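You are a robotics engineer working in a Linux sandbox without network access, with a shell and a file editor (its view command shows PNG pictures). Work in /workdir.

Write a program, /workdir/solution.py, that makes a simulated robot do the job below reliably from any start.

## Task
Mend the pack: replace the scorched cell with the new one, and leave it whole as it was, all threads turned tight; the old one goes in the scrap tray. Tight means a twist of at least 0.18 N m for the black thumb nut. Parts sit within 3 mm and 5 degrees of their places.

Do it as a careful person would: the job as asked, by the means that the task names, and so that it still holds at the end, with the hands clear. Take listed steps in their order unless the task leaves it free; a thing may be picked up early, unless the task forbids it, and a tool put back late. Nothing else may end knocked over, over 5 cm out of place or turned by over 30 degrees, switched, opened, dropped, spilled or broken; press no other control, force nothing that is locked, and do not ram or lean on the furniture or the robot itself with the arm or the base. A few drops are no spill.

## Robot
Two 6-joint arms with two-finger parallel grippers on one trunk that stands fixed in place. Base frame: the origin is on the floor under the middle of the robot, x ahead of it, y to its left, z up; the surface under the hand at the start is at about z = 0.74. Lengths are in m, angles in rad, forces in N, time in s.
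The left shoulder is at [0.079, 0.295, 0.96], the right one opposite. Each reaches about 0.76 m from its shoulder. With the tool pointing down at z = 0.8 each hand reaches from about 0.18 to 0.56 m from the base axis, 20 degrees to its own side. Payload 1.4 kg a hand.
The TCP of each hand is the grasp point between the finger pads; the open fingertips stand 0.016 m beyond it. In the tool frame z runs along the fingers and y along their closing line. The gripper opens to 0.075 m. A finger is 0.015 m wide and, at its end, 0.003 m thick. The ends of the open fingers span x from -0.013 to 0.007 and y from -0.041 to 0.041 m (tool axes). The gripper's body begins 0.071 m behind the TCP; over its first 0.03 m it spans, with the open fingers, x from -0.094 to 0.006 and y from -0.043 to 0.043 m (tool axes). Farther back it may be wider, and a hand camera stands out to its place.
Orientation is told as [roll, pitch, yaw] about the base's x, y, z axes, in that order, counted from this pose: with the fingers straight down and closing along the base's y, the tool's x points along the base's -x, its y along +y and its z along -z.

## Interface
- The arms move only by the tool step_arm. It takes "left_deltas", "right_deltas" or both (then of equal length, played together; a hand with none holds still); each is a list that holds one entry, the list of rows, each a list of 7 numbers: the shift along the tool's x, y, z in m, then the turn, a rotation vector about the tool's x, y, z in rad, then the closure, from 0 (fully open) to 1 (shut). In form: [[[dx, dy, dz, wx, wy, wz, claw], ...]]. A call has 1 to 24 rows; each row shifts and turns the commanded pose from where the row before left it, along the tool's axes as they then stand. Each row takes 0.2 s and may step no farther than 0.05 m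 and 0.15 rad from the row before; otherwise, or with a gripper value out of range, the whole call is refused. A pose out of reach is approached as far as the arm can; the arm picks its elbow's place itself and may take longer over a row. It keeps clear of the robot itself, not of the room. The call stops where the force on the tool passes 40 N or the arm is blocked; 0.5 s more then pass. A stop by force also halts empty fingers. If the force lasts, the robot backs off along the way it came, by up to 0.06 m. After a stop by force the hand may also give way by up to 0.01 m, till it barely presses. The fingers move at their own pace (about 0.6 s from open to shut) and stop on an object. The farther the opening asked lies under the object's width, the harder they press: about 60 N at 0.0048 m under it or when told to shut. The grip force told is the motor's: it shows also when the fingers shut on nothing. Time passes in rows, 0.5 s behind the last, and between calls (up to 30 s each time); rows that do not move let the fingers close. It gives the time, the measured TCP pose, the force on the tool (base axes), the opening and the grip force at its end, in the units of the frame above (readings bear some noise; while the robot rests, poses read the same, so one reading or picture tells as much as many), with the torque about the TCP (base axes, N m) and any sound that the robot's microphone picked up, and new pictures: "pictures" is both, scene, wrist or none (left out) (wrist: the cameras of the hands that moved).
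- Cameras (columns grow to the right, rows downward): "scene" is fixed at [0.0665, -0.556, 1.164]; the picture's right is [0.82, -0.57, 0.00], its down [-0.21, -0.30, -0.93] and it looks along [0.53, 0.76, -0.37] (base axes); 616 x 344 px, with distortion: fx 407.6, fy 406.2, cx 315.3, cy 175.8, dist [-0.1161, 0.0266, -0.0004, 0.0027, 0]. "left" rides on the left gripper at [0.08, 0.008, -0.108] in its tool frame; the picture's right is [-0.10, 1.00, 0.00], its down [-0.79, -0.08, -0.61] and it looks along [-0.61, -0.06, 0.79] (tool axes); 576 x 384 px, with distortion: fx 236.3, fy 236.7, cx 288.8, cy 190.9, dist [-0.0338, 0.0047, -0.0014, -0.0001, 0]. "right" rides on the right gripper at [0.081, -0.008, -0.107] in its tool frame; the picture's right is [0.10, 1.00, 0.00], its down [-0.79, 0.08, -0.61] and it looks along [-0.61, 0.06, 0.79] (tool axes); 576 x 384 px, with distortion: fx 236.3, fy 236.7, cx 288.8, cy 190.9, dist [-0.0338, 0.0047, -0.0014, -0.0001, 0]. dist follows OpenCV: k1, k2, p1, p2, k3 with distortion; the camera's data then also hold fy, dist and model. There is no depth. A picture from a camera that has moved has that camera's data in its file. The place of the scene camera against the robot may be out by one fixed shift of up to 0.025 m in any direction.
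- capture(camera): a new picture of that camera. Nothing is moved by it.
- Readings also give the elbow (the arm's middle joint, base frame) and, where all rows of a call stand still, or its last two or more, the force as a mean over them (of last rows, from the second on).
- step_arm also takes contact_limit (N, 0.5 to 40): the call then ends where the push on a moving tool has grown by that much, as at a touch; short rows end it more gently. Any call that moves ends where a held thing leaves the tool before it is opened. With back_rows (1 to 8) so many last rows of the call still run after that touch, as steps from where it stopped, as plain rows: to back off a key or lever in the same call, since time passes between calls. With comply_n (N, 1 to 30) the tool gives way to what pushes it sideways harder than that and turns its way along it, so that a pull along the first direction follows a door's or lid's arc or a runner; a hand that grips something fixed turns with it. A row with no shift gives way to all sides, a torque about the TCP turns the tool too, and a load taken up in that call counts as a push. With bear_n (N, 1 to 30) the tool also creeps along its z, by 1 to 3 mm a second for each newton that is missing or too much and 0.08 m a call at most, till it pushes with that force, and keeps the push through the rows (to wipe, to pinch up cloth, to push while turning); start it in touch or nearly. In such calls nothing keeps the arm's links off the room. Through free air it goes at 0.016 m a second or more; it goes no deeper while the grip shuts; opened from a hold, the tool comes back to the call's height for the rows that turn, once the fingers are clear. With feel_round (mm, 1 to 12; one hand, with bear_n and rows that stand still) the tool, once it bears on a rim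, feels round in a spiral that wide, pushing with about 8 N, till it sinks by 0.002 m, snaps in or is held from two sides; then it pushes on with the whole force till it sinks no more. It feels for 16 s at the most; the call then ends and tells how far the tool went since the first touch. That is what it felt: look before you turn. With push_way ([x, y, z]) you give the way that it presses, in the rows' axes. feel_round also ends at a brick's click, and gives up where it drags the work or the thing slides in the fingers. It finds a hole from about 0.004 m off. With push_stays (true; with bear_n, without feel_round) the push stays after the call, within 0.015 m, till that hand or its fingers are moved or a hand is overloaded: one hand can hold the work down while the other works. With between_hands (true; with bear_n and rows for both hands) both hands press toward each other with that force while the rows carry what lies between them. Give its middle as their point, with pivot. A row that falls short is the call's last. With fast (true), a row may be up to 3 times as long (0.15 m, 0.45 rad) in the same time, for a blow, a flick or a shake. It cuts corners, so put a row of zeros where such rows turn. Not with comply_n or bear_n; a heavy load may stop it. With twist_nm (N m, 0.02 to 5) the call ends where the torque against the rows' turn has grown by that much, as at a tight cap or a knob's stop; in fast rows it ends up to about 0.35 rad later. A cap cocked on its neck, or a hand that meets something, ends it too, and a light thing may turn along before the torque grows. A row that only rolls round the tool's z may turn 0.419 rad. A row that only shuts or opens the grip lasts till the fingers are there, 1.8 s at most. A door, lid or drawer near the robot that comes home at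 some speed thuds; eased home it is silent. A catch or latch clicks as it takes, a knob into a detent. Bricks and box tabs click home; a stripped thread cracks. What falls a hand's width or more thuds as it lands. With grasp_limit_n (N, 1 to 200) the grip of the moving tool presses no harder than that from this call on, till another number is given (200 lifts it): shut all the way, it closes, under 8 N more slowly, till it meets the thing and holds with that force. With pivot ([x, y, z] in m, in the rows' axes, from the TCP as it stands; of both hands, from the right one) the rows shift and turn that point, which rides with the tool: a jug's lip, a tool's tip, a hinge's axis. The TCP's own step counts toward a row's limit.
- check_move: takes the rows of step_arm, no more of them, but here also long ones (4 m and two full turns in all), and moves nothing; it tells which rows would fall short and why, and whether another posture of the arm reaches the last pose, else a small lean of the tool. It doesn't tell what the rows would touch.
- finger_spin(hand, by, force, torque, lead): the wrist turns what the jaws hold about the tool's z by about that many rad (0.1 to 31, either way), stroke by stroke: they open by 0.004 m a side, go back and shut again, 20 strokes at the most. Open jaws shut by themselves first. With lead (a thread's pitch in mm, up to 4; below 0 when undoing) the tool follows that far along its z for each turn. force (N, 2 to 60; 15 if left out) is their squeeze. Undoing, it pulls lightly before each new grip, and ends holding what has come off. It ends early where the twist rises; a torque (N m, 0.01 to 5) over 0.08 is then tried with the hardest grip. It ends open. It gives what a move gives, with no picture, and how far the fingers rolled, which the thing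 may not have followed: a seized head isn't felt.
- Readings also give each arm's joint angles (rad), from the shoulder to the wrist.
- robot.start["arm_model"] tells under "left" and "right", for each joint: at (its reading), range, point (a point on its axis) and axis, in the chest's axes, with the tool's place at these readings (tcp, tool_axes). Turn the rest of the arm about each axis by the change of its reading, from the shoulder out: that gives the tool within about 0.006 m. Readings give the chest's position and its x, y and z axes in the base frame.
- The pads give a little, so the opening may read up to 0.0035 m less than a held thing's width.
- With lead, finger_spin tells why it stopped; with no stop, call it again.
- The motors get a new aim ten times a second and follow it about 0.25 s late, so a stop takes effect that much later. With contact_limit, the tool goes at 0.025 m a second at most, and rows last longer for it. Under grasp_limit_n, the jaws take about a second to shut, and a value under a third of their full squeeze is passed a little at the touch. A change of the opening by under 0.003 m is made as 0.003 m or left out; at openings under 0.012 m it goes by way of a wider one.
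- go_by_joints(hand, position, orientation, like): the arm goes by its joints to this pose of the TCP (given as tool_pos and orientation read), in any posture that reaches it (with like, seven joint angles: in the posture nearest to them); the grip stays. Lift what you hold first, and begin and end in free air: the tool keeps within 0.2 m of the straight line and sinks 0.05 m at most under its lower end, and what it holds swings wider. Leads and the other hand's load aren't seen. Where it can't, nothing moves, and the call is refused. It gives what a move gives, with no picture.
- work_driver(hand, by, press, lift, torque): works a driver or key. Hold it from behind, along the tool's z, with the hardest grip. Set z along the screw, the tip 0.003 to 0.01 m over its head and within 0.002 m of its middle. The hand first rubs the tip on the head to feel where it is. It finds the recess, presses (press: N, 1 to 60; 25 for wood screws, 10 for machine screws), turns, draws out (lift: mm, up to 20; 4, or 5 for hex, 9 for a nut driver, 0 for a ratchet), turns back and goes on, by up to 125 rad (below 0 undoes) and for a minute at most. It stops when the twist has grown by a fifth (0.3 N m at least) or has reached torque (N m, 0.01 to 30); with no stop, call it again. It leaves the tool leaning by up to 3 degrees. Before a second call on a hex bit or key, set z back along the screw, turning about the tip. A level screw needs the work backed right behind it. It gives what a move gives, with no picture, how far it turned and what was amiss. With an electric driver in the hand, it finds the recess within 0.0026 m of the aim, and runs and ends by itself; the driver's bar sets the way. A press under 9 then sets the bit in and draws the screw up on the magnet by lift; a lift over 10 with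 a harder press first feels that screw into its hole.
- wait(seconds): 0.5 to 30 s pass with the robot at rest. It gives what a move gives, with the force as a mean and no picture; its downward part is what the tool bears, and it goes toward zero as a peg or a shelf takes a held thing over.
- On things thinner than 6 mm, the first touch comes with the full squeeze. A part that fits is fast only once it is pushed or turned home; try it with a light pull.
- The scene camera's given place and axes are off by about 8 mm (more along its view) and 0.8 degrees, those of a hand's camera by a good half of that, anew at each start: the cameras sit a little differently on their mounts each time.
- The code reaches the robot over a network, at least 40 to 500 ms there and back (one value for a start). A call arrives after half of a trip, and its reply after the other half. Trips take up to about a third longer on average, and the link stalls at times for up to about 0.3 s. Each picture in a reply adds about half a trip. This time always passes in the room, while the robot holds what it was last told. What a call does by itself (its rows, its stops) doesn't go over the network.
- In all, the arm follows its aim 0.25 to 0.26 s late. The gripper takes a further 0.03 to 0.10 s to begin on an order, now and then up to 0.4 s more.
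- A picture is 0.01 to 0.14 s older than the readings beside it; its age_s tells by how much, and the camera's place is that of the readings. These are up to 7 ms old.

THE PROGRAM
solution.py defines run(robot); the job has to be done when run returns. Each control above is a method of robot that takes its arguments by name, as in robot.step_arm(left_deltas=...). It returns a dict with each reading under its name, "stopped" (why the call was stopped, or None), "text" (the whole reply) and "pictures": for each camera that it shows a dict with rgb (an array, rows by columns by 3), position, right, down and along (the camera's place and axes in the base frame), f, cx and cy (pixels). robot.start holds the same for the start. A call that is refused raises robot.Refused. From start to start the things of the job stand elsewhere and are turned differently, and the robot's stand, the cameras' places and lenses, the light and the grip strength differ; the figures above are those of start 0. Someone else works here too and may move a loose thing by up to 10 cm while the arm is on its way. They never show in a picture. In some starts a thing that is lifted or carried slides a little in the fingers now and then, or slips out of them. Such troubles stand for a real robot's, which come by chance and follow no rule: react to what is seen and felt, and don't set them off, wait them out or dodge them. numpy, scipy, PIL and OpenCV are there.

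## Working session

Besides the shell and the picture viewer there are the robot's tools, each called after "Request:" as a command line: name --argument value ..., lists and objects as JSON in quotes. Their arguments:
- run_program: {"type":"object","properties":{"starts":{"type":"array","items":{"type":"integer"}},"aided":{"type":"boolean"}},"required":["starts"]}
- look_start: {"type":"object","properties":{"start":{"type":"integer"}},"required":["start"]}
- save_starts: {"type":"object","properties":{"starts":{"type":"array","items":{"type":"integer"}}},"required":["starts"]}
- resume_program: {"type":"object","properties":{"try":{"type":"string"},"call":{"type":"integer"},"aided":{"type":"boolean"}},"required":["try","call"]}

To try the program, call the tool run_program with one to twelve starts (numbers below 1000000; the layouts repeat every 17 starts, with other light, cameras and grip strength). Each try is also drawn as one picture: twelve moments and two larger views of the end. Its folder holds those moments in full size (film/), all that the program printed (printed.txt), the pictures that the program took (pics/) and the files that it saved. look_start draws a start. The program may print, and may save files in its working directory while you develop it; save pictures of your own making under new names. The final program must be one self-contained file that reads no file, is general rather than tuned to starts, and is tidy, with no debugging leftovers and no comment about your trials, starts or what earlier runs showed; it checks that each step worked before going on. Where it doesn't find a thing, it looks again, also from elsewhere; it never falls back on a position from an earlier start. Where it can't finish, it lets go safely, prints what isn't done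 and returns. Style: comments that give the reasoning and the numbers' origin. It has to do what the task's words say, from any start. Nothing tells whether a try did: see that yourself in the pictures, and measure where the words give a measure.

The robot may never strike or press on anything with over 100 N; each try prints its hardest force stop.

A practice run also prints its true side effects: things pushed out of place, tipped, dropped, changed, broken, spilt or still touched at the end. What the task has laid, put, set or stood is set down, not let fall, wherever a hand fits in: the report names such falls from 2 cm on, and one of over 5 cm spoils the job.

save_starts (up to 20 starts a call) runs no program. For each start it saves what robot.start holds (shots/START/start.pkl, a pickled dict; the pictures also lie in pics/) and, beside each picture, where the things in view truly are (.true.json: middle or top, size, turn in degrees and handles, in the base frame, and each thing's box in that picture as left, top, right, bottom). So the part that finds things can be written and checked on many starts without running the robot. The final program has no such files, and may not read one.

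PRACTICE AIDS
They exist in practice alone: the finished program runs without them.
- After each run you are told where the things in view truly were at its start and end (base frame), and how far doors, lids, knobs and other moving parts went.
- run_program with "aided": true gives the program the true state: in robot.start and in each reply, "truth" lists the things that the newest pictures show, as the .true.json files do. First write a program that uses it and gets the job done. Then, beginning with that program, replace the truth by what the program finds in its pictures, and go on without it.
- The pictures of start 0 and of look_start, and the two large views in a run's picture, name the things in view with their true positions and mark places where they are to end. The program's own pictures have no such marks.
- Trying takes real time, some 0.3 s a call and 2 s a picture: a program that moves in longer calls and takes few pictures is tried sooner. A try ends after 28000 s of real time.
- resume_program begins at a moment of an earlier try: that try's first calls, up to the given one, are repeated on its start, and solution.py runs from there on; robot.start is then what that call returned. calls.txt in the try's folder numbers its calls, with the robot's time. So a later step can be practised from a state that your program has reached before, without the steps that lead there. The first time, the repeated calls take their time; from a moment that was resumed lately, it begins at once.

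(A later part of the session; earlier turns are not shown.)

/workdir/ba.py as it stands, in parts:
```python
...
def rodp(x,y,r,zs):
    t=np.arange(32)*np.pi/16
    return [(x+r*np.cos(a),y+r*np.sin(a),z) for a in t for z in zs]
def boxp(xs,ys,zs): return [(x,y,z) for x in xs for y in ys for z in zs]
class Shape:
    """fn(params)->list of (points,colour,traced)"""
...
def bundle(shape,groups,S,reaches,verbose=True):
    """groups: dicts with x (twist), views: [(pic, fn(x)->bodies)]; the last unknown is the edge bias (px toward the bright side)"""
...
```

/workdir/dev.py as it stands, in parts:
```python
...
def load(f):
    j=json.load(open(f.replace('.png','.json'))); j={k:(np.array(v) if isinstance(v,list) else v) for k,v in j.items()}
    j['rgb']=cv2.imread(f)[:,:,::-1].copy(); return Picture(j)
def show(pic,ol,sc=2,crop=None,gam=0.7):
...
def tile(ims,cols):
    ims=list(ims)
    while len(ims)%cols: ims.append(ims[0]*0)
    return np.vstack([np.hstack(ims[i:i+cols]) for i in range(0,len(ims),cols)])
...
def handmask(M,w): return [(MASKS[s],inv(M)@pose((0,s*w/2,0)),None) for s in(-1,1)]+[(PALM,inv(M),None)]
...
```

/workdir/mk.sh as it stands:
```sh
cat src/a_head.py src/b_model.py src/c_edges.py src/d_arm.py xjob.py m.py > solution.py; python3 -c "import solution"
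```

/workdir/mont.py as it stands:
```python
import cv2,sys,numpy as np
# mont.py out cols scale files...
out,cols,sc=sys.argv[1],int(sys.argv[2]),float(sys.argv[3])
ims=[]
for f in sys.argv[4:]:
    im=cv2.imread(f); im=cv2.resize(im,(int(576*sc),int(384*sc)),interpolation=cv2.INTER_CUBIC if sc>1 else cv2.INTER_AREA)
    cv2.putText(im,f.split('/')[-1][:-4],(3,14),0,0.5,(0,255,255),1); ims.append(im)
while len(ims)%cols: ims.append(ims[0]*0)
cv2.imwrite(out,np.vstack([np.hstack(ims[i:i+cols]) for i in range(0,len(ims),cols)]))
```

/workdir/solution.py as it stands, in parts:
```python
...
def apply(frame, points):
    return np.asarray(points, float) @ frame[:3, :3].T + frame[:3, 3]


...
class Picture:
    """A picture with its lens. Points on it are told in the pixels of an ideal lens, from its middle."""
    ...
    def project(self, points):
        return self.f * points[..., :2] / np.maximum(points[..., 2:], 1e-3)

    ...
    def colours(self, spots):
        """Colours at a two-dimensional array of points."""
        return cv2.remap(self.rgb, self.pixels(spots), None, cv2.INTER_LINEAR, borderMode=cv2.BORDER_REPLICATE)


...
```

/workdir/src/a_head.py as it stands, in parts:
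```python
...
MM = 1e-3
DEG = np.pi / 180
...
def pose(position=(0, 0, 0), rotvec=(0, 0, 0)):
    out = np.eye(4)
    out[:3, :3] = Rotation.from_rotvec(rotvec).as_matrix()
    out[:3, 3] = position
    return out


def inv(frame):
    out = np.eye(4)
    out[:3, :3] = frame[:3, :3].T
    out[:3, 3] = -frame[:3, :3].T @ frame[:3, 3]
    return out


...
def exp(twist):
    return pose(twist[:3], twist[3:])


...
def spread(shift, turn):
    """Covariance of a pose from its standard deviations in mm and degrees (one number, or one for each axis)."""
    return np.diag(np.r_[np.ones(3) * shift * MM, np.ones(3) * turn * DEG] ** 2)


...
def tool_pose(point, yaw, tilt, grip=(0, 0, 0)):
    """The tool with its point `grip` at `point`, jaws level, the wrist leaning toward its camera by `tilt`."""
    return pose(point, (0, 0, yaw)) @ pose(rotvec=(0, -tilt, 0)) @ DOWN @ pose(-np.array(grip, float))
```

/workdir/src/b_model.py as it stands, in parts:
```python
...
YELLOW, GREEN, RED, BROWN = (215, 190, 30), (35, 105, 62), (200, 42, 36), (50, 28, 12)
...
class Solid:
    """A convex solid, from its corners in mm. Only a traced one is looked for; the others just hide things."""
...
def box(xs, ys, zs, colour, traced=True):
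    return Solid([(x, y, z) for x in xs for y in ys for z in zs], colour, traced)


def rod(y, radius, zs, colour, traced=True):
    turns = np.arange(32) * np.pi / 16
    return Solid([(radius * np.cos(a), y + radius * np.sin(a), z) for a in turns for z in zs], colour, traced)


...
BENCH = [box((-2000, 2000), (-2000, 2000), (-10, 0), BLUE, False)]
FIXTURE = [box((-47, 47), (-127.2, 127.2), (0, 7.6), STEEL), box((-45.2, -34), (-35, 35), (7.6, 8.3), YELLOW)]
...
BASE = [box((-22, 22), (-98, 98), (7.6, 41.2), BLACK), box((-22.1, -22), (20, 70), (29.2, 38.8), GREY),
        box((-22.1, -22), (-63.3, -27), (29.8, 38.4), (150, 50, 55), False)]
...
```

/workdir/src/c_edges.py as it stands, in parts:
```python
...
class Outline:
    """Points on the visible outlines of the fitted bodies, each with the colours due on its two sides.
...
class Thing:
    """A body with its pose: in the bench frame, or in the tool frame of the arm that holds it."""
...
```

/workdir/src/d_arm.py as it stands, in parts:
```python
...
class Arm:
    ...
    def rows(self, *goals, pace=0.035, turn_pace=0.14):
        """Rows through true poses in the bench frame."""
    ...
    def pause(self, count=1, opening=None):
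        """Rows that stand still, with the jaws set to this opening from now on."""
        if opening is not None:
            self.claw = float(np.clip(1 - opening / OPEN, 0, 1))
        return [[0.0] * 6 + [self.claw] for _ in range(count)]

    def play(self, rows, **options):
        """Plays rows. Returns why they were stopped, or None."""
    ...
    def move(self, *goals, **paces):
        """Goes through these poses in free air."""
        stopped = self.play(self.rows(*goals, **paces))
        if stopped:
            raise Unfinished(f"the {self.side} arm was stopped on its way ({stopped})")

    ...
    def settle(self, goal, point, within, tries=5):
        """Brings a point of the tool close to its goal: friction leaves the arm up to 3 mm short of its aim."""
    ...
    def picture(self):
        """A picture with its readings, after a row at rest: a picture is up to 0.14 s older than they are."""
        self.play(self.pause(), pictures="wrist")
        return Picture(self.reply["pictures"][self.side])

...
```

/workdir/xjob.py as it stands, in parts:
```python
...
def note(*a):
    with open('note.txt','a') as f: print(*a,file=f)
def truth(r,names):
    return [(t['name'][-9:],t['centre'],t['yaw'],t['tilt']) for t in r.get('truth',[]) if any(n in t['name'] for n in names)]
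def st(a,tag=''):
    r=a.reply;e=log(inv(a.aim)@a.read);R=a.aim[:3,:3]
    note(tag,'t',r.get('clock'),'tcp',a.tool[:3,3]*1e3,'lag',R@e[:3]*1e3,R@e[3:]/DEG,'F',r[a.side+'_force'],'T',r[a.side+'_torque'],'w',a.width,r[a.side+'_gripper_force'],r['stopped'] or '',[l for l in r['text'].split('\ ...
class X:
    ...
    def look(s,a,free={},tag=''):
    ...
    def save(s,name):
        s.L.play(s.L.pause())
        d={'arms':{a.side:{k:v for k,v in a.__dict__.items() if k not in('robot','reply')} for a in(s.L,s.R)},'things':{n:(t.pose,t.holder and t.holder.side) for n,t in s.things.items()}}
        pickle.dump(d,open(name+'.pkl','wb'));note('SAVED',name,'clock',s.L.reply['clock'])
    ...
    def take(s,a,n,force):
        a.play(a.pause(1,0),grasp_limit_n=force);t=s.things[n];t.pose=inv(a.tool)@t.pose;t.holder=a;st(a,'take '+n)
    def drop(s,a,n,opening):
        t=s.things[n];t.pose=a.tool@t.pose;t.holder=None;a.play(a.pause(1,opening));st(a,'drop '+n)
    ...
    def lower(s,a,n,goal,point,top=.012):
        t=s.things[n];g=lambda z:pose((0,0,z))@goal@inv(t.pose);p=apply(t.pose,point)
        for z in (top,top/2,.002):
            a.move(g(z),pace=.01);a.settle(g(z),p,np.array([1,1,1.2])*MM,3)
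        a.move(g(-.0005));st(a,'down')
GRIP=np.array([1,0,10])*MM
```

```bash
cd /workdir; ls runs/012_start1/pics | tail -20 | tr '\n' ' '; tail -1 runs/012_start1/note.txt | tr '{' '\n' | grep -v 'green cell'; grep -n "450.8\|493.9" runs/012_start1/calls.txt; python3 mont.py v/a.png 3 1 $(ls runs/012_start1/pics/*left.png | tail -9)
```

```text
241_left.json 241_left.png 255_left.json 255_left.png 258_left.json 258_left.png 260_left.json 260_left.png 262_left.json 262_left.png 264_left.json 264_left.png 266_left.json 266_left.png 268_left.json 268_left.png 271_left.json 271_left.png 273_left.json 273_left.png [
'name': 'new cell', 'centre': [0.45, 0.266, 0.772], 'size': [0.026, 0.026, 0.065], 'yaw': 69.0, 'tilt': 0, 'foot_top_z': [0.74, 0.805]}, 
'name': 'contact strip', 'centre': [0.491, 0.1, 0.824], 'size': [0.19, 0.022, 0.014], 'yaw': -90.0, 'tilt': 0, 'foot_top_z': [0.817, 0.831]}, 
'name': 'pack cover', 'centre': [0.3, 0.083, 0.752], 'size': [0.204, 0.048, 0.025], 'yaw': -90.0, 'tilt': 0, 'foot_top_z': [0.74, 0.765]}, 
'name': 'black thumb nut', 'centre': [0.37, 0.071, 0.748], 'size': [0.028, 0.028, 0.016], 'yaw': -106.0, 'tilt': 0, 'foot_top_z': [0.74, 0.756]}, 
'name': 'black thumb nut', 'centre': [0.369, 0.012, 0.748], 'size': [0.028, 0.028, 0.016], 'yaw': -63.0, 'tilt': 0, 'foot_top_z': [0.74, 0.756]}, 
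'name': 'scorched cell', 'centre': [0.49, 0.07, 0.784], 'size': [0.026, 0.026, 0.065], 'yaw': -90.0, 'tilt': 0, 'foot_top_z': [0.752, 0.817]}, 
'name': 'scrap', 'top': [0.49, -0.17, 0.744], 'size': [0.144, 0.104], 'yaw': -90.0}, 
'name': 'five-cell pack base', 'centre': [0.49, 0.1, 0.797], 'size': [0.196, 0.044, 0.097], 'yaw': -90.0, 'tilt': 0, 'foot_top_z': [0.748, 0.845]}, 
'name': 'leaflet', 'centre': [0.749, 0.065, 0.873], 'size': [0.42, 0.193, 0.265], 'yaw': -82.0, 'tilt': 0, 'foot_top_z': [0.74, 1.005]}, 
'name': 'scrap tray', 'centre': [0.49, -0.17, 0.757], 'size': [0.15, 0.11, 0.035], 'yaw': -90.0, 'tilt': 0, 'foot_top_z': [0.74, 0.775]}]
184:184 450.8 s step_arm
216:216 493.9 s step_arm
```

View /workdir/v/a.png

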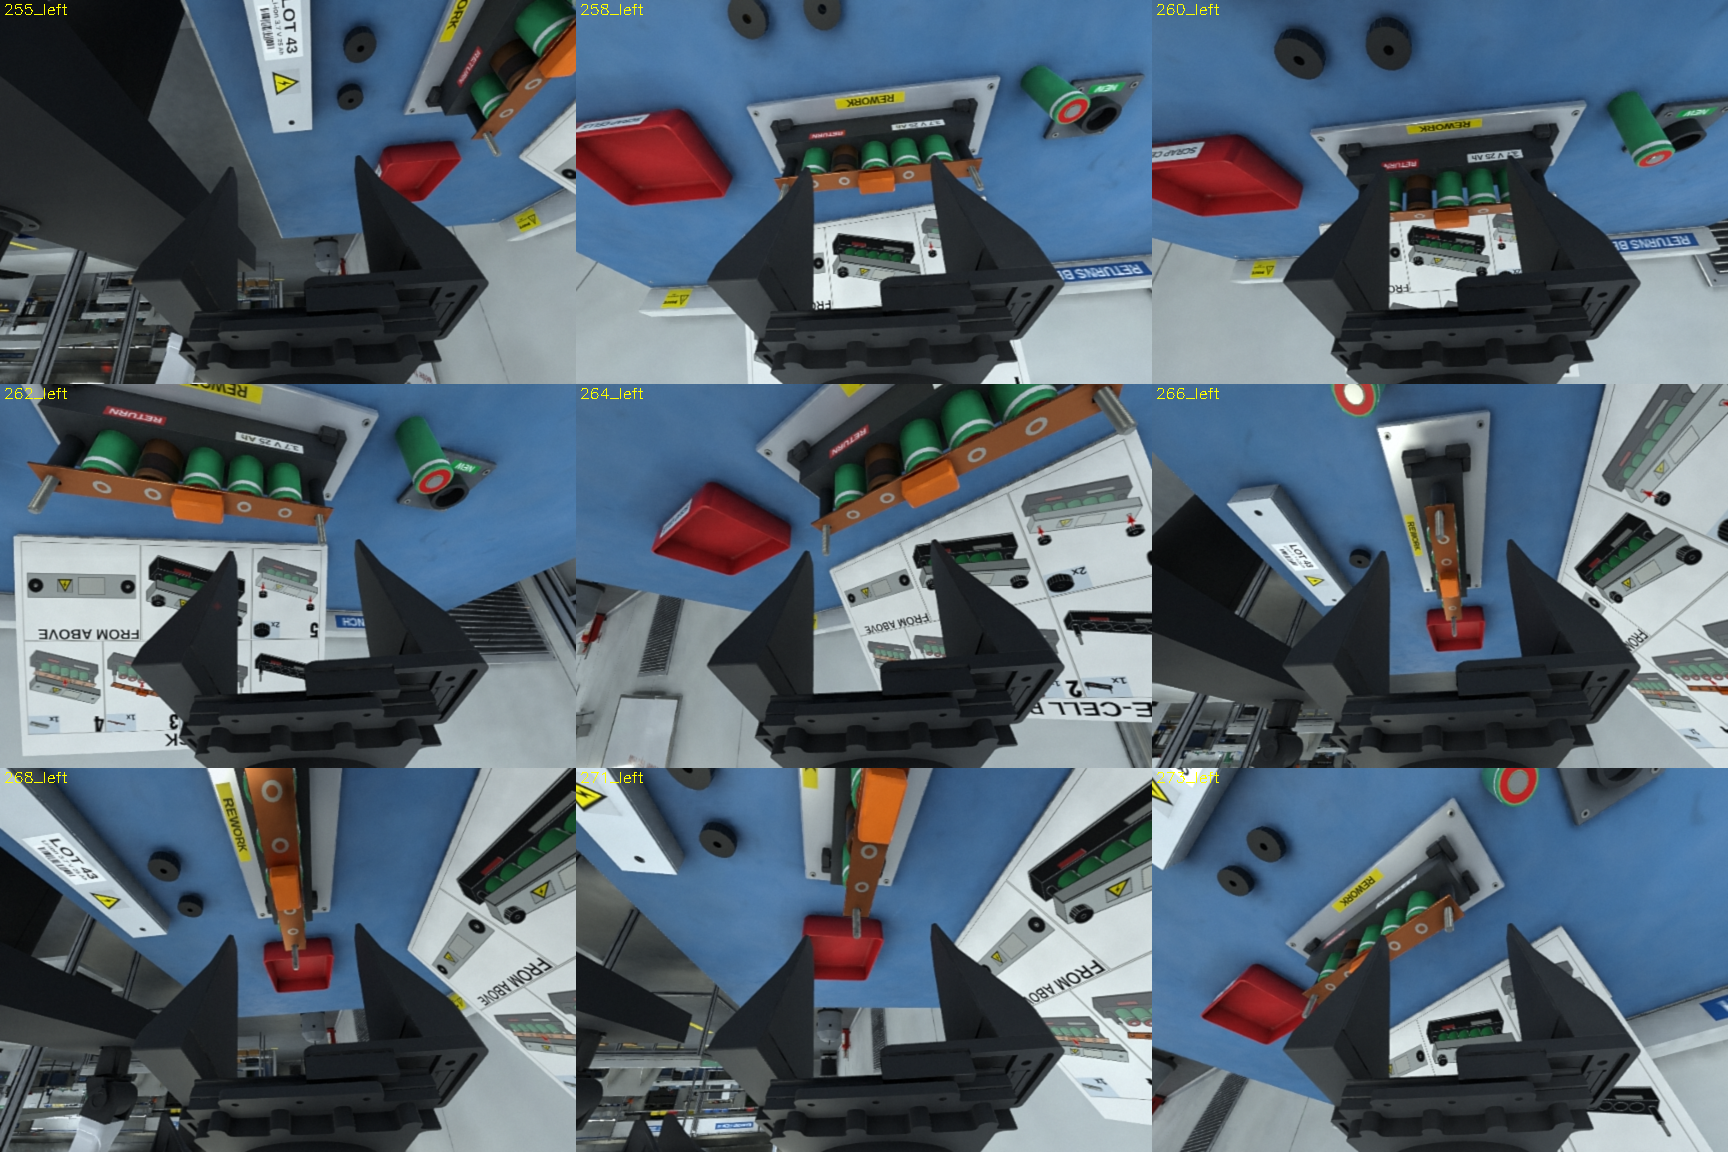

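```bash
cd /workdir; cat ba.py; cat t5.py; python3 - <<'EOF'
from PIL import Image
d='runs/012_start1/pics/'
cr=[('262',(0,30,190,150)),('264',(400,0,576,110)),('266',(230,60,360,260)),('271',(220,0,350,190)),('255',(220,0,400,140)),('264',(230,30,420,180))]
W=Image.new('RGB',(1800,1200))
for i,(n,b) in enumerate(cr):
    im=Image.open(d+n+'_left.png').crop(b);k=min(600/im.width,600/im.height)
    W.paste(im.resize((int(im.width*k),int(im.height*k)),Image.BICUBIC),(600*(i%3),600*(i//3)))
W.save('v/a.png')
EOF
```

```text
exec(open('/workdir/dev.py').read())
def rodp(x,y,r,zs):
    t=np.arange(32)*np.pi/16
    return [(x+r*np.cos(a),y+r*np.sin(a),z) for a in t for z in zs]
def boxp(xs,ys,zs): return [(x,y,z) for x in xs for y in ys for z in zs]
class Shape:
    """fn(params)->list of (points,colour,traced)"""
    def __init__(s,fn,par,sig):
        s.fn=fn;s.names=list(par);s.x0=np.array([par[n] for n in s.names],float);s.x=s.x0.copy();s.sig=np.array([sig.get(n,sig['*']) for n in s.names]);s.build()
    def pts(s,x):
        return s.fn(type('P',(),dict(zip(s.names,x))))
    def build(s):
        l=s.pts(s.x);s.solids=[Solid(*e) for e in l]
        d=[s.pts(s.x+np.eye(len(s.x))[k]*0.01) for k in range(len(s.x))]
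        for i,so in enumerate(s.solids):
            P=np.array(l[i][0],float);so.shape=s
            D=np.stack([(np.array(dk[i][0],float)-P)/0.01 for dk in d],-1)*MM
            idx=np.linalg.norm(so.edges[:,:,None]-P*MM,axis=-1).argmin(-1);so.D=D[idx]
def shapejac(ol,bodies,shape):
    scene=[(s,f) for ss,f,_ in bodies for s in ss];J=np.zeros((len(ol.points),len(shape.x)));push=ol.slopes()[:,:3]
    for i in np.unique(ol.solids):
        so,f=scene[i]
        if getattr(so,'shape',None) is not shape: continue
        m=ol.solids==i;P=apply(inv(f),ol.points[m]);a=so.edges[:,0];d=so.edges[:,1]-a
        t=np.clip(((P[:,None]-a)*d).sum(-1)/(d*d).sum(-1),0,1);e=np.linalg.norm(a+t[...,None]*d-P[:,None],axis=-1).argmin(1);t=t[np.arange(len(e)),e][:,None,None]
        J[m]=np.einsum('ni,nik->nk',push[m]@f[:3,:3],so.D[e,0]*(1-t)+so.D[e,1]*t)
    return J
def bundle(shape,groups,S,reaches,verbose=True):
    """groups: dicts with x (twist), views: [(pic, fn(x)->bodies)]; the last unknown is the edge bias (px toward the bright side)"""
    Si=np.linalg.inv(S);n=len(shape.x);bias=0
    for reach in reaches:
        H=np.diag(np.r_[1/shape.sig**2,1]);g=np.r_[(shape.x0-shape.x)/shape.sig**2,0];back=[];rs=[]
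        for G in groups:
            Js,Ks,os,ss=[],[],[],[]
            for pic,fn in G['views']:
                b=fn(G['x']);ol=Outline(pic,b)
                if not len(ol.points): continue
                ol.search(reach);o,s=ol.matches();sg=np.sign(ol.step.sum(1))
                Js.append(ol.slopes());Ks.append(np.c_[shapejac(ol,b,shape),sg]);os.append(o-bias*sg);ss.append(s)
            J,K,o,s=np.vstack(Js),np.vstack(Ks),np.concatenate(os),np.concatenate(ss);d=np.zeros(6)
            for k in range(4):
                w=np.clip(s*3-0.3,0,1)/(1+((o-J@d)/(0.35*reach))**2)**2
                A=(J.T*w)@J+Si;a=(J.T*w)@o-Si@G['x'];d=np.linalg.solve(A,a)
            B=(J.T*w)@K;H+=(K.T*w)@K-B.T@np.linalg.solve(A,B);g+=(K.T*w)@o-B.T@d;back.append((A,a,B))
            r=o-J@d;ok=(s>0.2)&(abs(r)<1);G['ok']=ok.mean();G['rms']=np.sqrt(np.mean(r[ok]**2));G['C']=np.linalg.inv(A)
        dx=np.linalg.solve(H,g);shape.x+=dx[:n];bias+=dx[n];shape.build()
        for G,(A,a,B) in zip(groups,back): G['x']=log(exp(np.linalg.solve(A,a-B@dx))@exp(G['x']))
        if verbose: print('reach',reach,'ok %.3f rms %.3f bias %.3f'%(np.mean([G['ok'] for G in groups]),np.nanmean([G['rms'] for G in groups]),bias))
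    sd=np.sqrt(np.diag(np.linalg.inv(H)))
    print('bias %.3f'%bias,', '.join('%s=%.2f'%(k,v)+('?' if e>0.25 else '') for k,v,e in zip(shape.names,shape.x,sd)))
def mount(side):
    s=1 if side=='left' else -1
    M=np.eye(4);M[:3,:3]=Rotation.from_matrix(np.array([[-0.099*s,-0.786,-0.61],[0.995,-0.078*s,-0.061*s],[0,-0.613,0.79]])).as_matrix();M[:3,3]=[0.0803,0.008*s,-0.1073];return M
exec(open('ba.py').read())
BRASS=(130,100,45)
def pack(p):
    o=[(boxp((p.px0,p.px1),(-p.py,p.py),(0,p.pz0))+boxp((p.px0+p.ch,p.px1-p.ch),(-p.py+p.ch,p.py-p.ch),(p.pz,)),STEEL,True),
       (boxp((p.yx0,p.yx1),(-p.yy,p.yy),(p.pz,p.pz+.1)),YELLOW,True),
       (boxp((-p.bx,p.bx),(-p.by,p.by),(p.pz,p.bz)),BLACK,True),
       (boxp((-p.bx-.1,-p.bx),(p.ry0,p.ry1),(p.rz0,p.rz1)),(150,50,55),True),
       (boxp((-p.bx-.1,-p.bx),(p.wy0,p.wy1),(p.wz0,p.wz1)),GREY,True)]
    for a in(-1,1):
        for b in(-1,1):
            o.append((boxp((a*22.5,a*p.k1x),(b*p.k1y0,b*p.k1y1),(p.pz,p.kz0))+boxp((a*p.k1xt,a*p.k1x),(b*p.k1y0,b*p.k1y1),(p.kz,)),BLACK,True))
            o.append((boxp((a*p.k2x0,a*p.k2x1),(b*98.5,b*p.k2y),(p.pz,p.kz0))+boxp((a*p.k2x0,a*p.k2x1),(b*p.k2yt,b*p.k2y),(p.kz,)),BLACK,True))
        o.append((rodp(0,a*87,p.pr,(p.bz,77)),BLACK,True))
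        o.append((rodp(0,a*p.ny,p.cr,(96,p.nz0)),BRASS,True))
        o.append((rodp(0,a*p.ny,p.nr,(p.nz0,p.nz1)),BLACK,True))
    o.append((boxp((-p.cx,p.cx),(-p.cy,p.cy),(p.cz0,96)),GREY,True))
    o.append(([(x,y,z) for x,y in ((p.tx0,p.ty-p.tw),(p.tx0,p.ty+p.tw),(p.tx1,p.ty)) for z in (96,96.1)],(60,60,50),False))
    o.append(([(x,y,z) for x,y in ((p.ux0,p.ty-p.uw),(p.ux0,p.ty+p.uw),(p.ux1,p.ty)) for z in (96,96.2)],YELLOW,True))
    for y in(-60,-30,0,30,60): o.append((rodp(0,y,p.r,(p.bz,77)),BROWN if y==-30 else GREEN,True))
    return o
par=dict(px0=-48,px1=48,py=127,pz0=6,pz=8,ch=1.5,yx0=-44.6,yx1=-34.2,yy=35,bx=22,by=98,bz=40,ry0=-63.5,ry1=-26.5,rz0=29.5,rz1=39.4,wy0=19.5,wy1=71,wz0=29.5,wz1=38.7,
 k1x=31,k1y0=84,k1y1=98,kz0=15,kz=18,k1xt=25,k2x0=8,k2x1=24,k2y=107,k2yt=101,pr=5,ny=87,cr=9,nz0=100,nr=14,nz1=112,cx=24,cy=102,cz0=71,tx0=-12.3,tx1=12.6,ty=-31.6,tw=13,ux0=-10.8,ux1=9.6,uw=10.5,r=13)
sh=Shape(pack,par,{'*':2,'cy':0.01,'ny':0.1})
groups=[];S=np.diag([0.008]*3+[2.5*DEG]*3)**2
for d in sorted(glob.glob('runs/004_*')):
    st,logs=pickle.load(open(d+'/log.pkl','rb'));M=fitmount(logs[1],'left')
    b=[t for t in st['truth'] if 'base' in t['name']][0];P=pose(b['centre'][:2]+[0.74])
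    for r in logs[7:-3]+logs[-2:-1]:
        for side in r.get('pictures',{}):
            pic=Picture(r['pictures'][side]);hm=handmask(M if side=='left' else fitmount(st,'right'),r[side+'_grip_width'])
            def fn(x,T=inv(pic.read)@P,hm=hm): return [(BENCH+sh.solids,exp(x)@T,0)]+hm
            ol=Outline(pic,fn(np.zeros(6)),6)
            groups.append(dict(n=d,side=side,r={k:v for k,v in r.items() if k not in('pictures','truth')},M=M,read=pic.read,x=sweep(ol,ol.slopes(),S),views=[(pic,fn)]))
bundle(sh,groups,S,(6,5,4,3,3,2,2,2,2))
pickle.dump([{k:v for k,v in G.items() if k!='views'} for G in groups],open('cams.pkl','wb'))
print(np.sort([G['ok'] for G in groups])[:10])
cv2.imwrite('v/a.png',tile([show(p,Outline(p,f(G['x'])),2,(100,0,500,250)) for G in groups[3::40] for p,f in G['views']],2))
```

View /workdir/v/a.png

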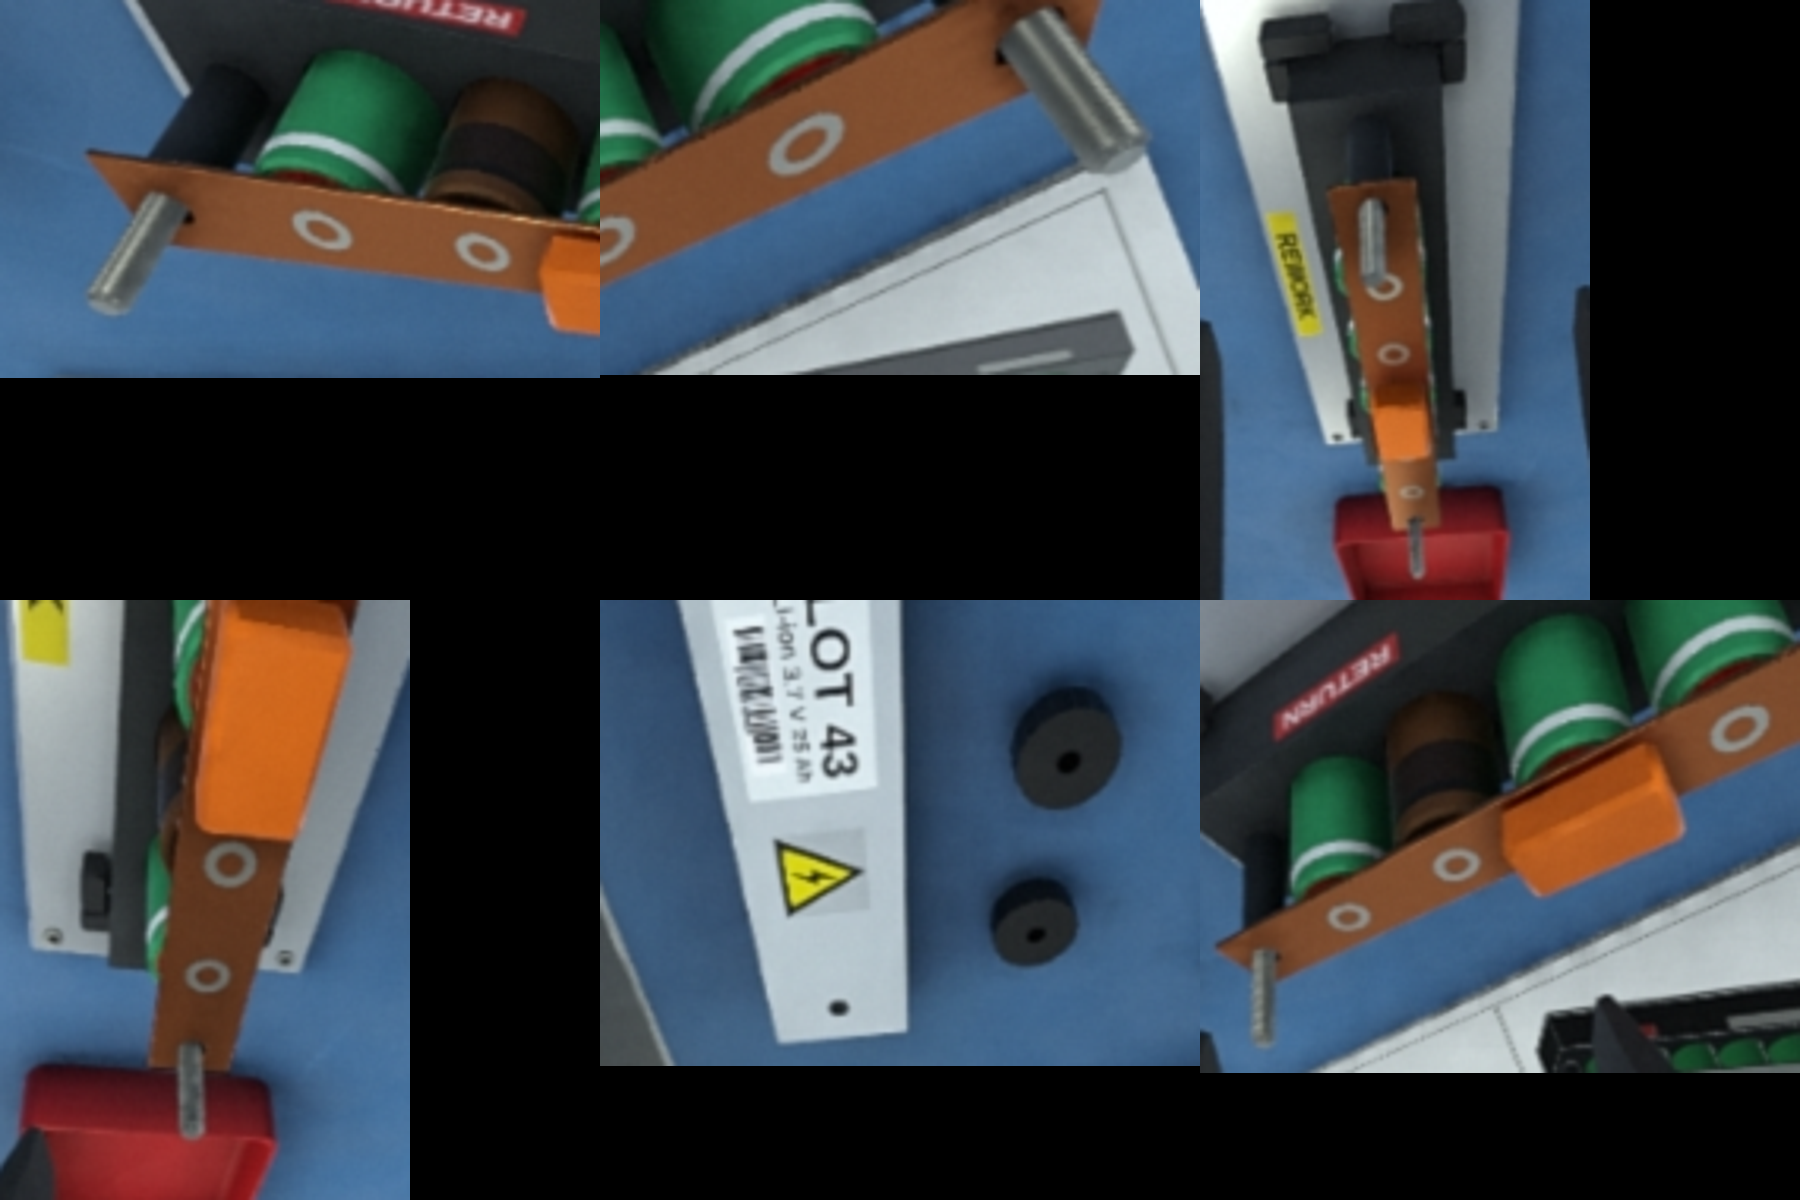

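```bash
cd /workdir; cat dev.py | head -60; python3 - <<'EOF'
from PIL import Image
import numpy as np,sys
sys.path.insert(0,'.')
import solution as S,pickle
rec=pickle.load(open('runs/012_start1/rec.pkl','rb'))
for data,view,m,w in rec:
    p=S.Picture(data)
    pts=np.array([(0,45,79),(0,-45,79),(0,-75,79),(0,0,91),(0,87,95),(0,-87,95),(-13,0,55),(-13,-30,45),(-13,-30,58),(-13,0,71),(-8,0,85)])*1e-3
    print([tuple(int(v) for v in c) for c in p.colours(p.project(S.apply(view,pts))[None])[0]])
EOF
```

```text
import sys,json,pickle,glob,time
for f in ('a_head','b_model','c_edges'): exec(open(f'/workdir/src/{f}.py').read())
np.set_printoptions(precision=3,suppress=True,linewidth=200)
def load(f):
    j=json.load(open(f.replace('.png','.json'))); j={k:(np.array(v) if isinstance(v,list) else v) for k,v in j.items()}
    j['rgb']=cv2.imread(f)[:,:,::-1].copy(); return Picture(j)
def show(pic,ol,sc=2,crop=None,gam=0.7):
    im=cv2.resize(pic.data['rgb'][:,:,::-1],None,fx=sc,fy=sc,interpolation=cv2.INTER_CUBIC)
    im=(255*(im/255.)**gam).astype(np.uint8)
    if len(ol.spots):
        ol.search(3); off,s=ol.matches()
        for u,o,q in zip(pic.pixels(ol.spots),off,s):
            u=(u+0.5)*sc-0.5
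            cv2.circle(im,tuple(np.round(u*16).astype(int).tolist()),16,(0,255,0) if q>0.2 and abs(o)<0.7 else (0,165,255) if q>0.2 else (0,0,255),-1,cv2.LINE_AA,4)
    if crop: im=im[crop[1]*sc:crop[3]*sc,crop[0]*sc:crop[2]*sc]
    return im
def tile(ims,cols):
    ims=list(ims)
    while len(ims)%cols: ims.append(ims[0]*0)
    return np.vstack([np.hstack(ims[i:i+cols]) for i in range(0,len(ims),cols)])
def fitcam(pic,world,cam,hand=(),sp=0.008,sr=2.5*DEG):
    # world: list of (solids, pose in base); returns the camera pose
    S=np.diag([sp]*3+[sr]*3)**2; T=inv(cam); x=np.zeros(6)
    mk=lambda sp=3.0: Outline(pic,[(s,exp(x)@T@p,0) for s,p in world]+[(s,p,None) for s,p in hand],sp)
    ol=mk(6); x=sweep(ol,ol.slopes(),S)
    for reach in (5,3,2,2):
        ol=mk(); ol.search(reach); off,s=ol.matches(); J=ol.slopes(); d=np.zeros(6)
        for k in range(6):
            w=np.clip(s*3-0.3,0,1)/(1+((off-J@d)/(0.25*reach))**2)**2
            H=(J.T*w)@J+np.linalg.inv(S); d=np.linalg.solve(H,(J.T*w)@off-np.linalg.solve(S,x))
        x=log(exp(d)@exp(x))
    r=off-J@d; ok=(s>0.2)&(abs(r)<1)
    return inv(exp(x)@T),mk(),ok.mean(),np.sqrt(np.mean(r[ok]**2)),np.linalg.inv(H)
DOWN=np.diag([-1.,1,-1])
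def toolpose(r,h):
    T=np.eye(4);T[:3,:3]=Rotation.from_euler('xyz',r[h+'_orientation']).as_matrix()@DOWN;T[:3,3]=r[h+'_tool_pos'];return T
def ideal(pic,uv):
    d=pic.data;K=np.array([[d['f'],0,d['cx']],[0,d['fy'],d['cy']],[0,0,1]])
    return cv2.undistortPoints(np.array(uv,float).reshape(-1,1,2),K,np.array(d['dist'],float))[:,0]*d['f']
PROFILE=((16,-5.3,2.8,-0.2),(-11,-29,7.6,0.5),(-30,-51,15.5,3.0),(-49,-84,23.2,1.0),(-62,-92,23.2,1.0))
def finger(side,colour,grow=0):
    return [Solid([(x,side*y,z+grow) for z,far,outer,inner in pair for x,y in ((7+grow,inner-grow),(7+grow,outer+grow),(far,inner-grow),(far,inner+2+grow))],colour) for pair in zip(PROFILE,PROFILE[1:])]
FINGERS={s:finger(s,(52,52,52)) for s in(-1,1)};MASKS={s:finger(s,UNKNOWN,0.8) for s in(-1,1)}
PALM=[box((-94,12),(-62,62),(-100,-61),UNKNOWN)]
SKY=[box((-5000,5000),(-5000,5000),(1000,1010),BLUE,False)]
def handmask(M,w): return [(MASKS[s],inv(M)@pose((0,s*w/2,0)),None) for s in(-1,1)]+[(PALM,inv(M),None)]
def fitmount(r,side):
    pic=Picture(r['pictures'][side]);M=inv(toolpose(r,side))@pic.read;w=r[side+'_grip_width']/2
    S=np.diag([0.003,0.003,0.006]+[0.3*DEG]*3)**2
    mk=lambda x:Outline(pic,[(FINGERS[s],exp(x)@inv(M)@pose((0,s*w,0)),0) for s in(-1,1)]+[(PALM,exp(x)@inv(M),None),(SKY,np.eye(4),None)])
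    ol=mk(np.zeros(6));x=sweep(ol,ol.slopes(),S)
    for reach in (5,3,2,2):
        ol=mk(x); ol.search(reach); off,s=ol.matches(); J=ol.slopes(); d=np.zeros(6)
        for k in range(6):
            w_=np.clip(s*3-0.3,0,1)/(1+((off-J@d)/(0.35*reach))**2)**2
            H=(J.T*w_)@J+np.linalg.inv(S); d=np.linalg.solve(H,(J.T*w_)@off-np.linalg.solve(S,x))
        x=log(exp(d)@exp(x))
    return M@inv(exp(x))
[(136, 77, 44), (149, 86, 49), (36, 39, 43), (183, 86, 32), (102, 102, 97), (68, 70, 67), (37, 113, 70), (41, 25, 13), (28, 22, 18), (104, 143, 120), (161, 70, 21)]
[(169, 105, 72), (166, 102, 70), (39, 38, 39), (225, 115, 60), (33, 36, 39), (37, 38, 39), (31, 94, 58), (41, 25, 15), (25, 21, 21), (95, 124, 103), (150, 61, 18)]
[(141, 80, 46), (147, 85, 48), (143, 82, 47), (213, 102, 35), (124, 124, 114), (81, 83, 78), (38, 120, 74), (43, 27, 15), (30, 24, 24), (107, 150, 126), (192, 86, 24)]
[(134, 76, 43), (141, 83, 47), (136, 79, 47), (198, 95, 32), (129, 128, 118), (101, 104, 96), (37, 117, 73), (36, 22, 10), (27, 20, 18), (121, 157, 140), (174, 78, 22)]
[(140, 74, 38), (161, 98, 58), (147, 90, 56), (240, 123, 47), (116, 119, 113), (101, 90, 85), (118, 85, 56), (123, 77, 49), (142, 99, 59), (92, 122, 95), (222, 120, 56)]
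[(113, 60, 31), (158, 91, 51), (151, 89, 51), (211, 99, 29), (236, 139, 72), (87, 86, 83), (97, 46, 28), (219, 103, 31), (135, 72, 37), (60, 102, 72), (188, 92, 34)]
[(73, 25, 9), (100, 56, 31), (93, 52, 28), (218, 106, 28), (60, 98, 138), (81, 85, 84), (48, 103, 72), (46, 37, 33), (48, 51, 57), (60, 104, 84), (199, 100, 39)]
[(133, 75, 41), (125, 70, 39), (112, 61, 35), (36, 39, 43), (138, 137, 129), (89, 90, 86), (41, 108, 71), (47, 33, 24), (41, 37, 35), (125, 163, 142), (174, 88, 47)]
```

```bash
cd /workdir; cat > t7.py <<'EOF'
exec(open('ba.py').read())
COPPER,ORANGE=(142,82,46),(200,95,32)
def pack(p):
    o=[(boxp((p.ox-p.sx,p.ox+p.sx),(p.oy-p.sy,p.oy+p.sy),(77,p.sz)),COPPER,True),
       (boxp((p.ox-p.hx,p.ox+p.hx),(p.oy-p.hy,p.oy+p.hy),(p.sz,p.hz-2))+boxp((p.ox-p.hx+2,p.ox+p.hx-2),(p.oy-p.hy+2,p.oy+p.hy-2),(p.hz,)),ORANGE,True)]
    for a in(-1,1):
        o.append((rodp(0,a*p.y,p.r,(p.sz,p.top-.7))+rodp(0,a*p.y,p.r-.7,(p.top,)),(105,105,100),True))
    for y in(-60,-30,0,30,60):
        o.append((rodp(0,y,p.cr,(41.2,p.cz)),BROWN if y==-30 else GREEN,True))
        if y!=-30:o.append((rodp(0,y,p.cr+.1,(p.w0,p.w1)),(160,175,170),True))
    return o
par=dict(ox=.5,oy=0,sx=11,sy=95,sz=78.5,hx=8,hy=18,hz=91,y=87,r=3,top=105,cr=13,cz=75,w0=68,w1=71)
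sh=Shape(pack,par,{'*':2})
groups=[];S=np.diag([0.001]*3+[.3*DEG]*3)**2
for data,view,M,w in pickle.load(open('runs/012_start1/rec.pkl','rb')):
    pic=Picture(data);hm=handmask(M,w)
    def fn(x,T=view,hm=hm): return [(BENCH+FIXTURE+BASE+sh.solids,exp(x)@T,0)]+hm
    groups.append(dict(x=np.zeros(6),views=[(pic,fn)]))
bundle(sh,groups,S,(6,5,4,3,3,2,2,2,2))
cv2.imwrite('v/a.png',tile([show(p,Outline(p,f(G['x'])),2,(0,0,480,260)) for G in groups[2:] for p,f in G['views']],2))
EOF
python3 t7.py
```

```text
reach 6 ok 0.728 rms 0.382 bias 0.045
reach 5 ok 0.766 rms 0.342 bias 0.063
reach 4 ok 0.781 rms 0.339 bias 0.058
reach 3 ok 0.788 rms 0.335 bias 0.048
reach 3 ok 0.789 rms 0.335 bias 0.044
reach 2 ok 0.802 rms 0.332 bias 0.034
reach 2 ok 0.800 rms 0.333 bias 0.028
reach 2 ok 0.797 rms 0.330 bias 0.026
reach 2 ok 0.796 rms 0.330 bias 0.025
bias 0.025 ox=1.12, oy=-0.13, sx=10.81, sy=95.27, sz=78.40, hx=8.34, hy=15.69, hz=91.47, y=87.27, r=2.97, top=103.56, cr=13.09, cz=74.81?, w0=67.68, w1=71.00?
```

View /workdir/v/a.png

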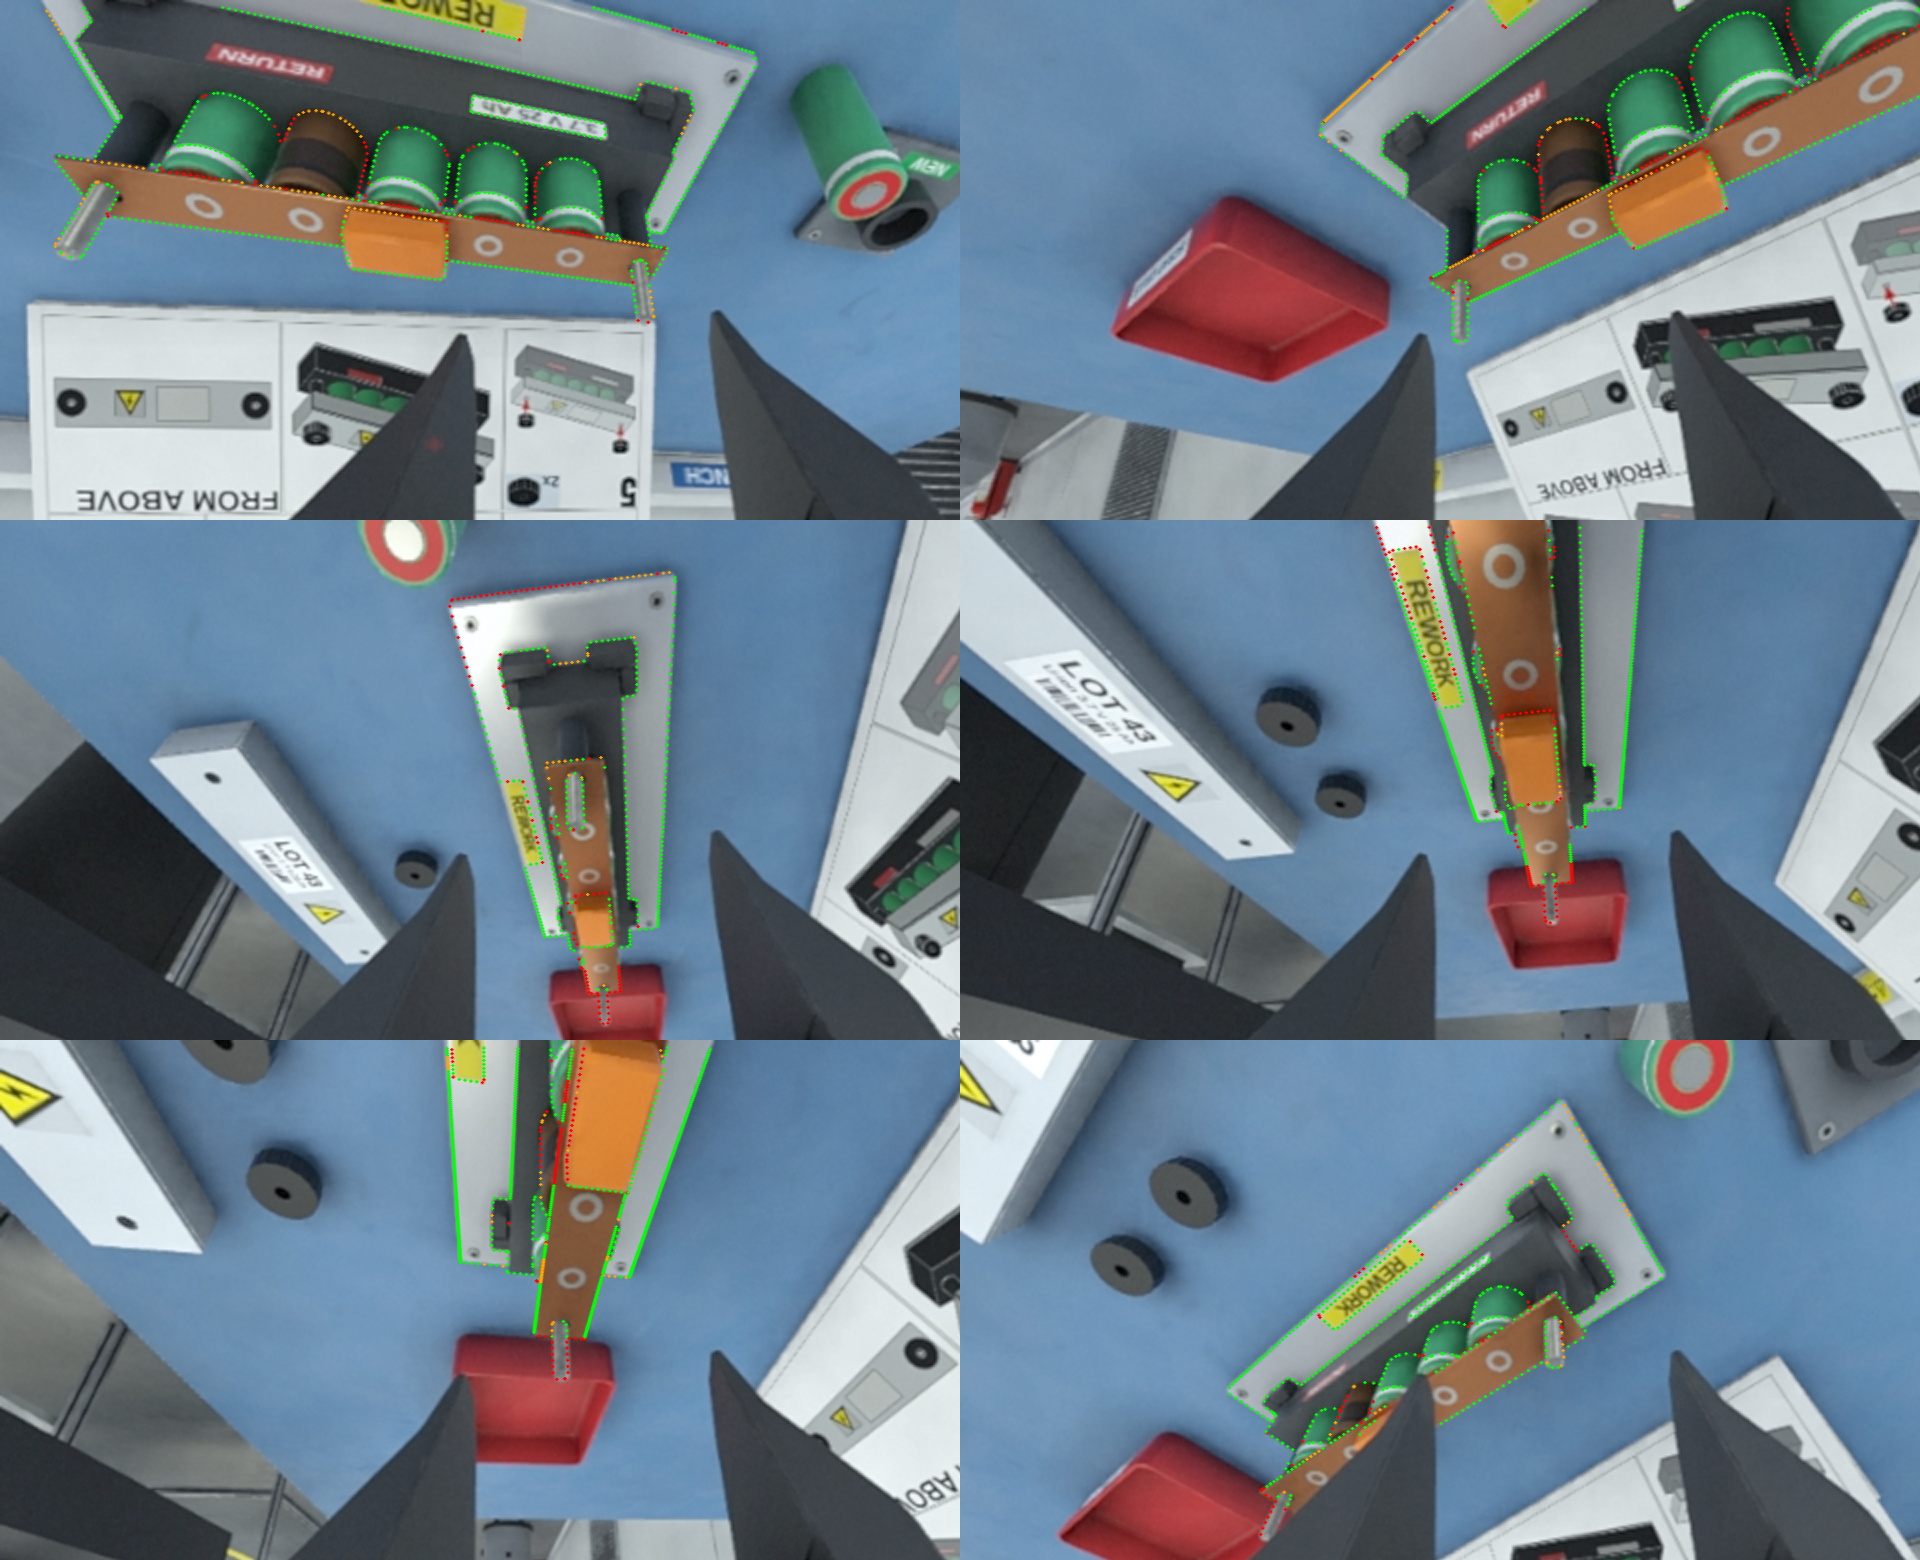

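```bash
cd /workdir; cat >> src/b_model.py <<'EOF'
COPPER, ORANGE = (142, 82, 46), (200, 95, 32)
STRIP = [box((-10.9, 10.9), (-95.2, 95.2), (0, 1.4), COPPER),
         Solid([(a * x, b * y, z) for a in (-1, 1) for b in (-1, 1)
                for x, y, z in ((8.2, 15.8, 1.4), (8.2, 15.8, 12.3), (6.3, 13.8, 14.3))], ORANGE)]
BASE += [rod(y, 3, (77, 104), (105, 105, 100)) for y in (-87, 87)]
EOF
cat > m.py <<'EOF'
def run(robot):
    s=X(robot,1);s.load('/workdir/runs/012_start1/cover_off.pkl');L=s.L;rec=[]
    s.things['strip']=Thing(STRIP,pose((0,0,.077)))
    def lk(*a):
        f=s.look(L,*a);rec.append((f.picture.data,f.view,L.mount,L.width));pickle.dump(rec,open('rec.pkl','wb'))
    at=lambda x,y,z:tool_pose((x,y,z),-90*DEG,25*DEG,GRIP)
    L.move(at(-.19,0,.16),at(0,0,.135));L.play(L.pause(1,.04));lk({'strip':spread((1,1,.3),(.2,.2,.5))})
    p=s.things['strip'].pose[:3,3]
    L.move(at(p[0],p[1],.089));L.settle(at(p[0],p[1],.089),GRIP,.8*MM);lk({'strip':spread((1,1,.3),(.2,.2,.5))})
    s.take(L,'strip',20)
    L.play(L.rows(at(p[0],p[1],.13),pace=.004),contact_limit=12);st(L,'lifted')
    lk({'strip':spread(1.5,2)});note(truth(L.reply,['strip','base']))
    t=s.things['strip'];g=lambda z:pose((-.08,0,z))@inv(t.pose);L.trim=np.zeros(3)
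    L.move(g(.12),g(.02));lk({'strip':spread(1.5,2)})
    s.lower(L,'strip',pose((-.08,0,0)),(0,0,0));s.drop(L,'strip',.04);L.move(pose((0,0,.14))@L.tool);lk({'strip':spread((1,1,.1),(.1,.1,1))})
    L.trim=np.zeros(3);s.save('strip_off')
    for p,y,t in (((-.03,-.02,.13),0,10),((-.02,-0.02,.13),-45,20),((0,0.03,.13),-90,15)):
        L.move(tool_pose(p,y*DEG,t*DEG));lk()
    L.move(at(0,-.03,.11));lk();L.move(at(0,-.03,.062));L.settle(at(0,-.03,.062),GRIP,.8*MM);lk()
    s.take(L,'c1',40)
    for z in (.066,.07,.074,.078,.082,.086,.09,.1,.11):
        L.play(L.rows(at(0,-.03,z),pace=.002)+L.pause(2),pictures='both');st(L,'pull');tr=truth(L.reply,['scorch','base']);note(tr)
        if any('base' in n and c[2]>.803 for n,c,_,_ in tr): break
EOF
sh mk.sh
```

```text
(no output)
```

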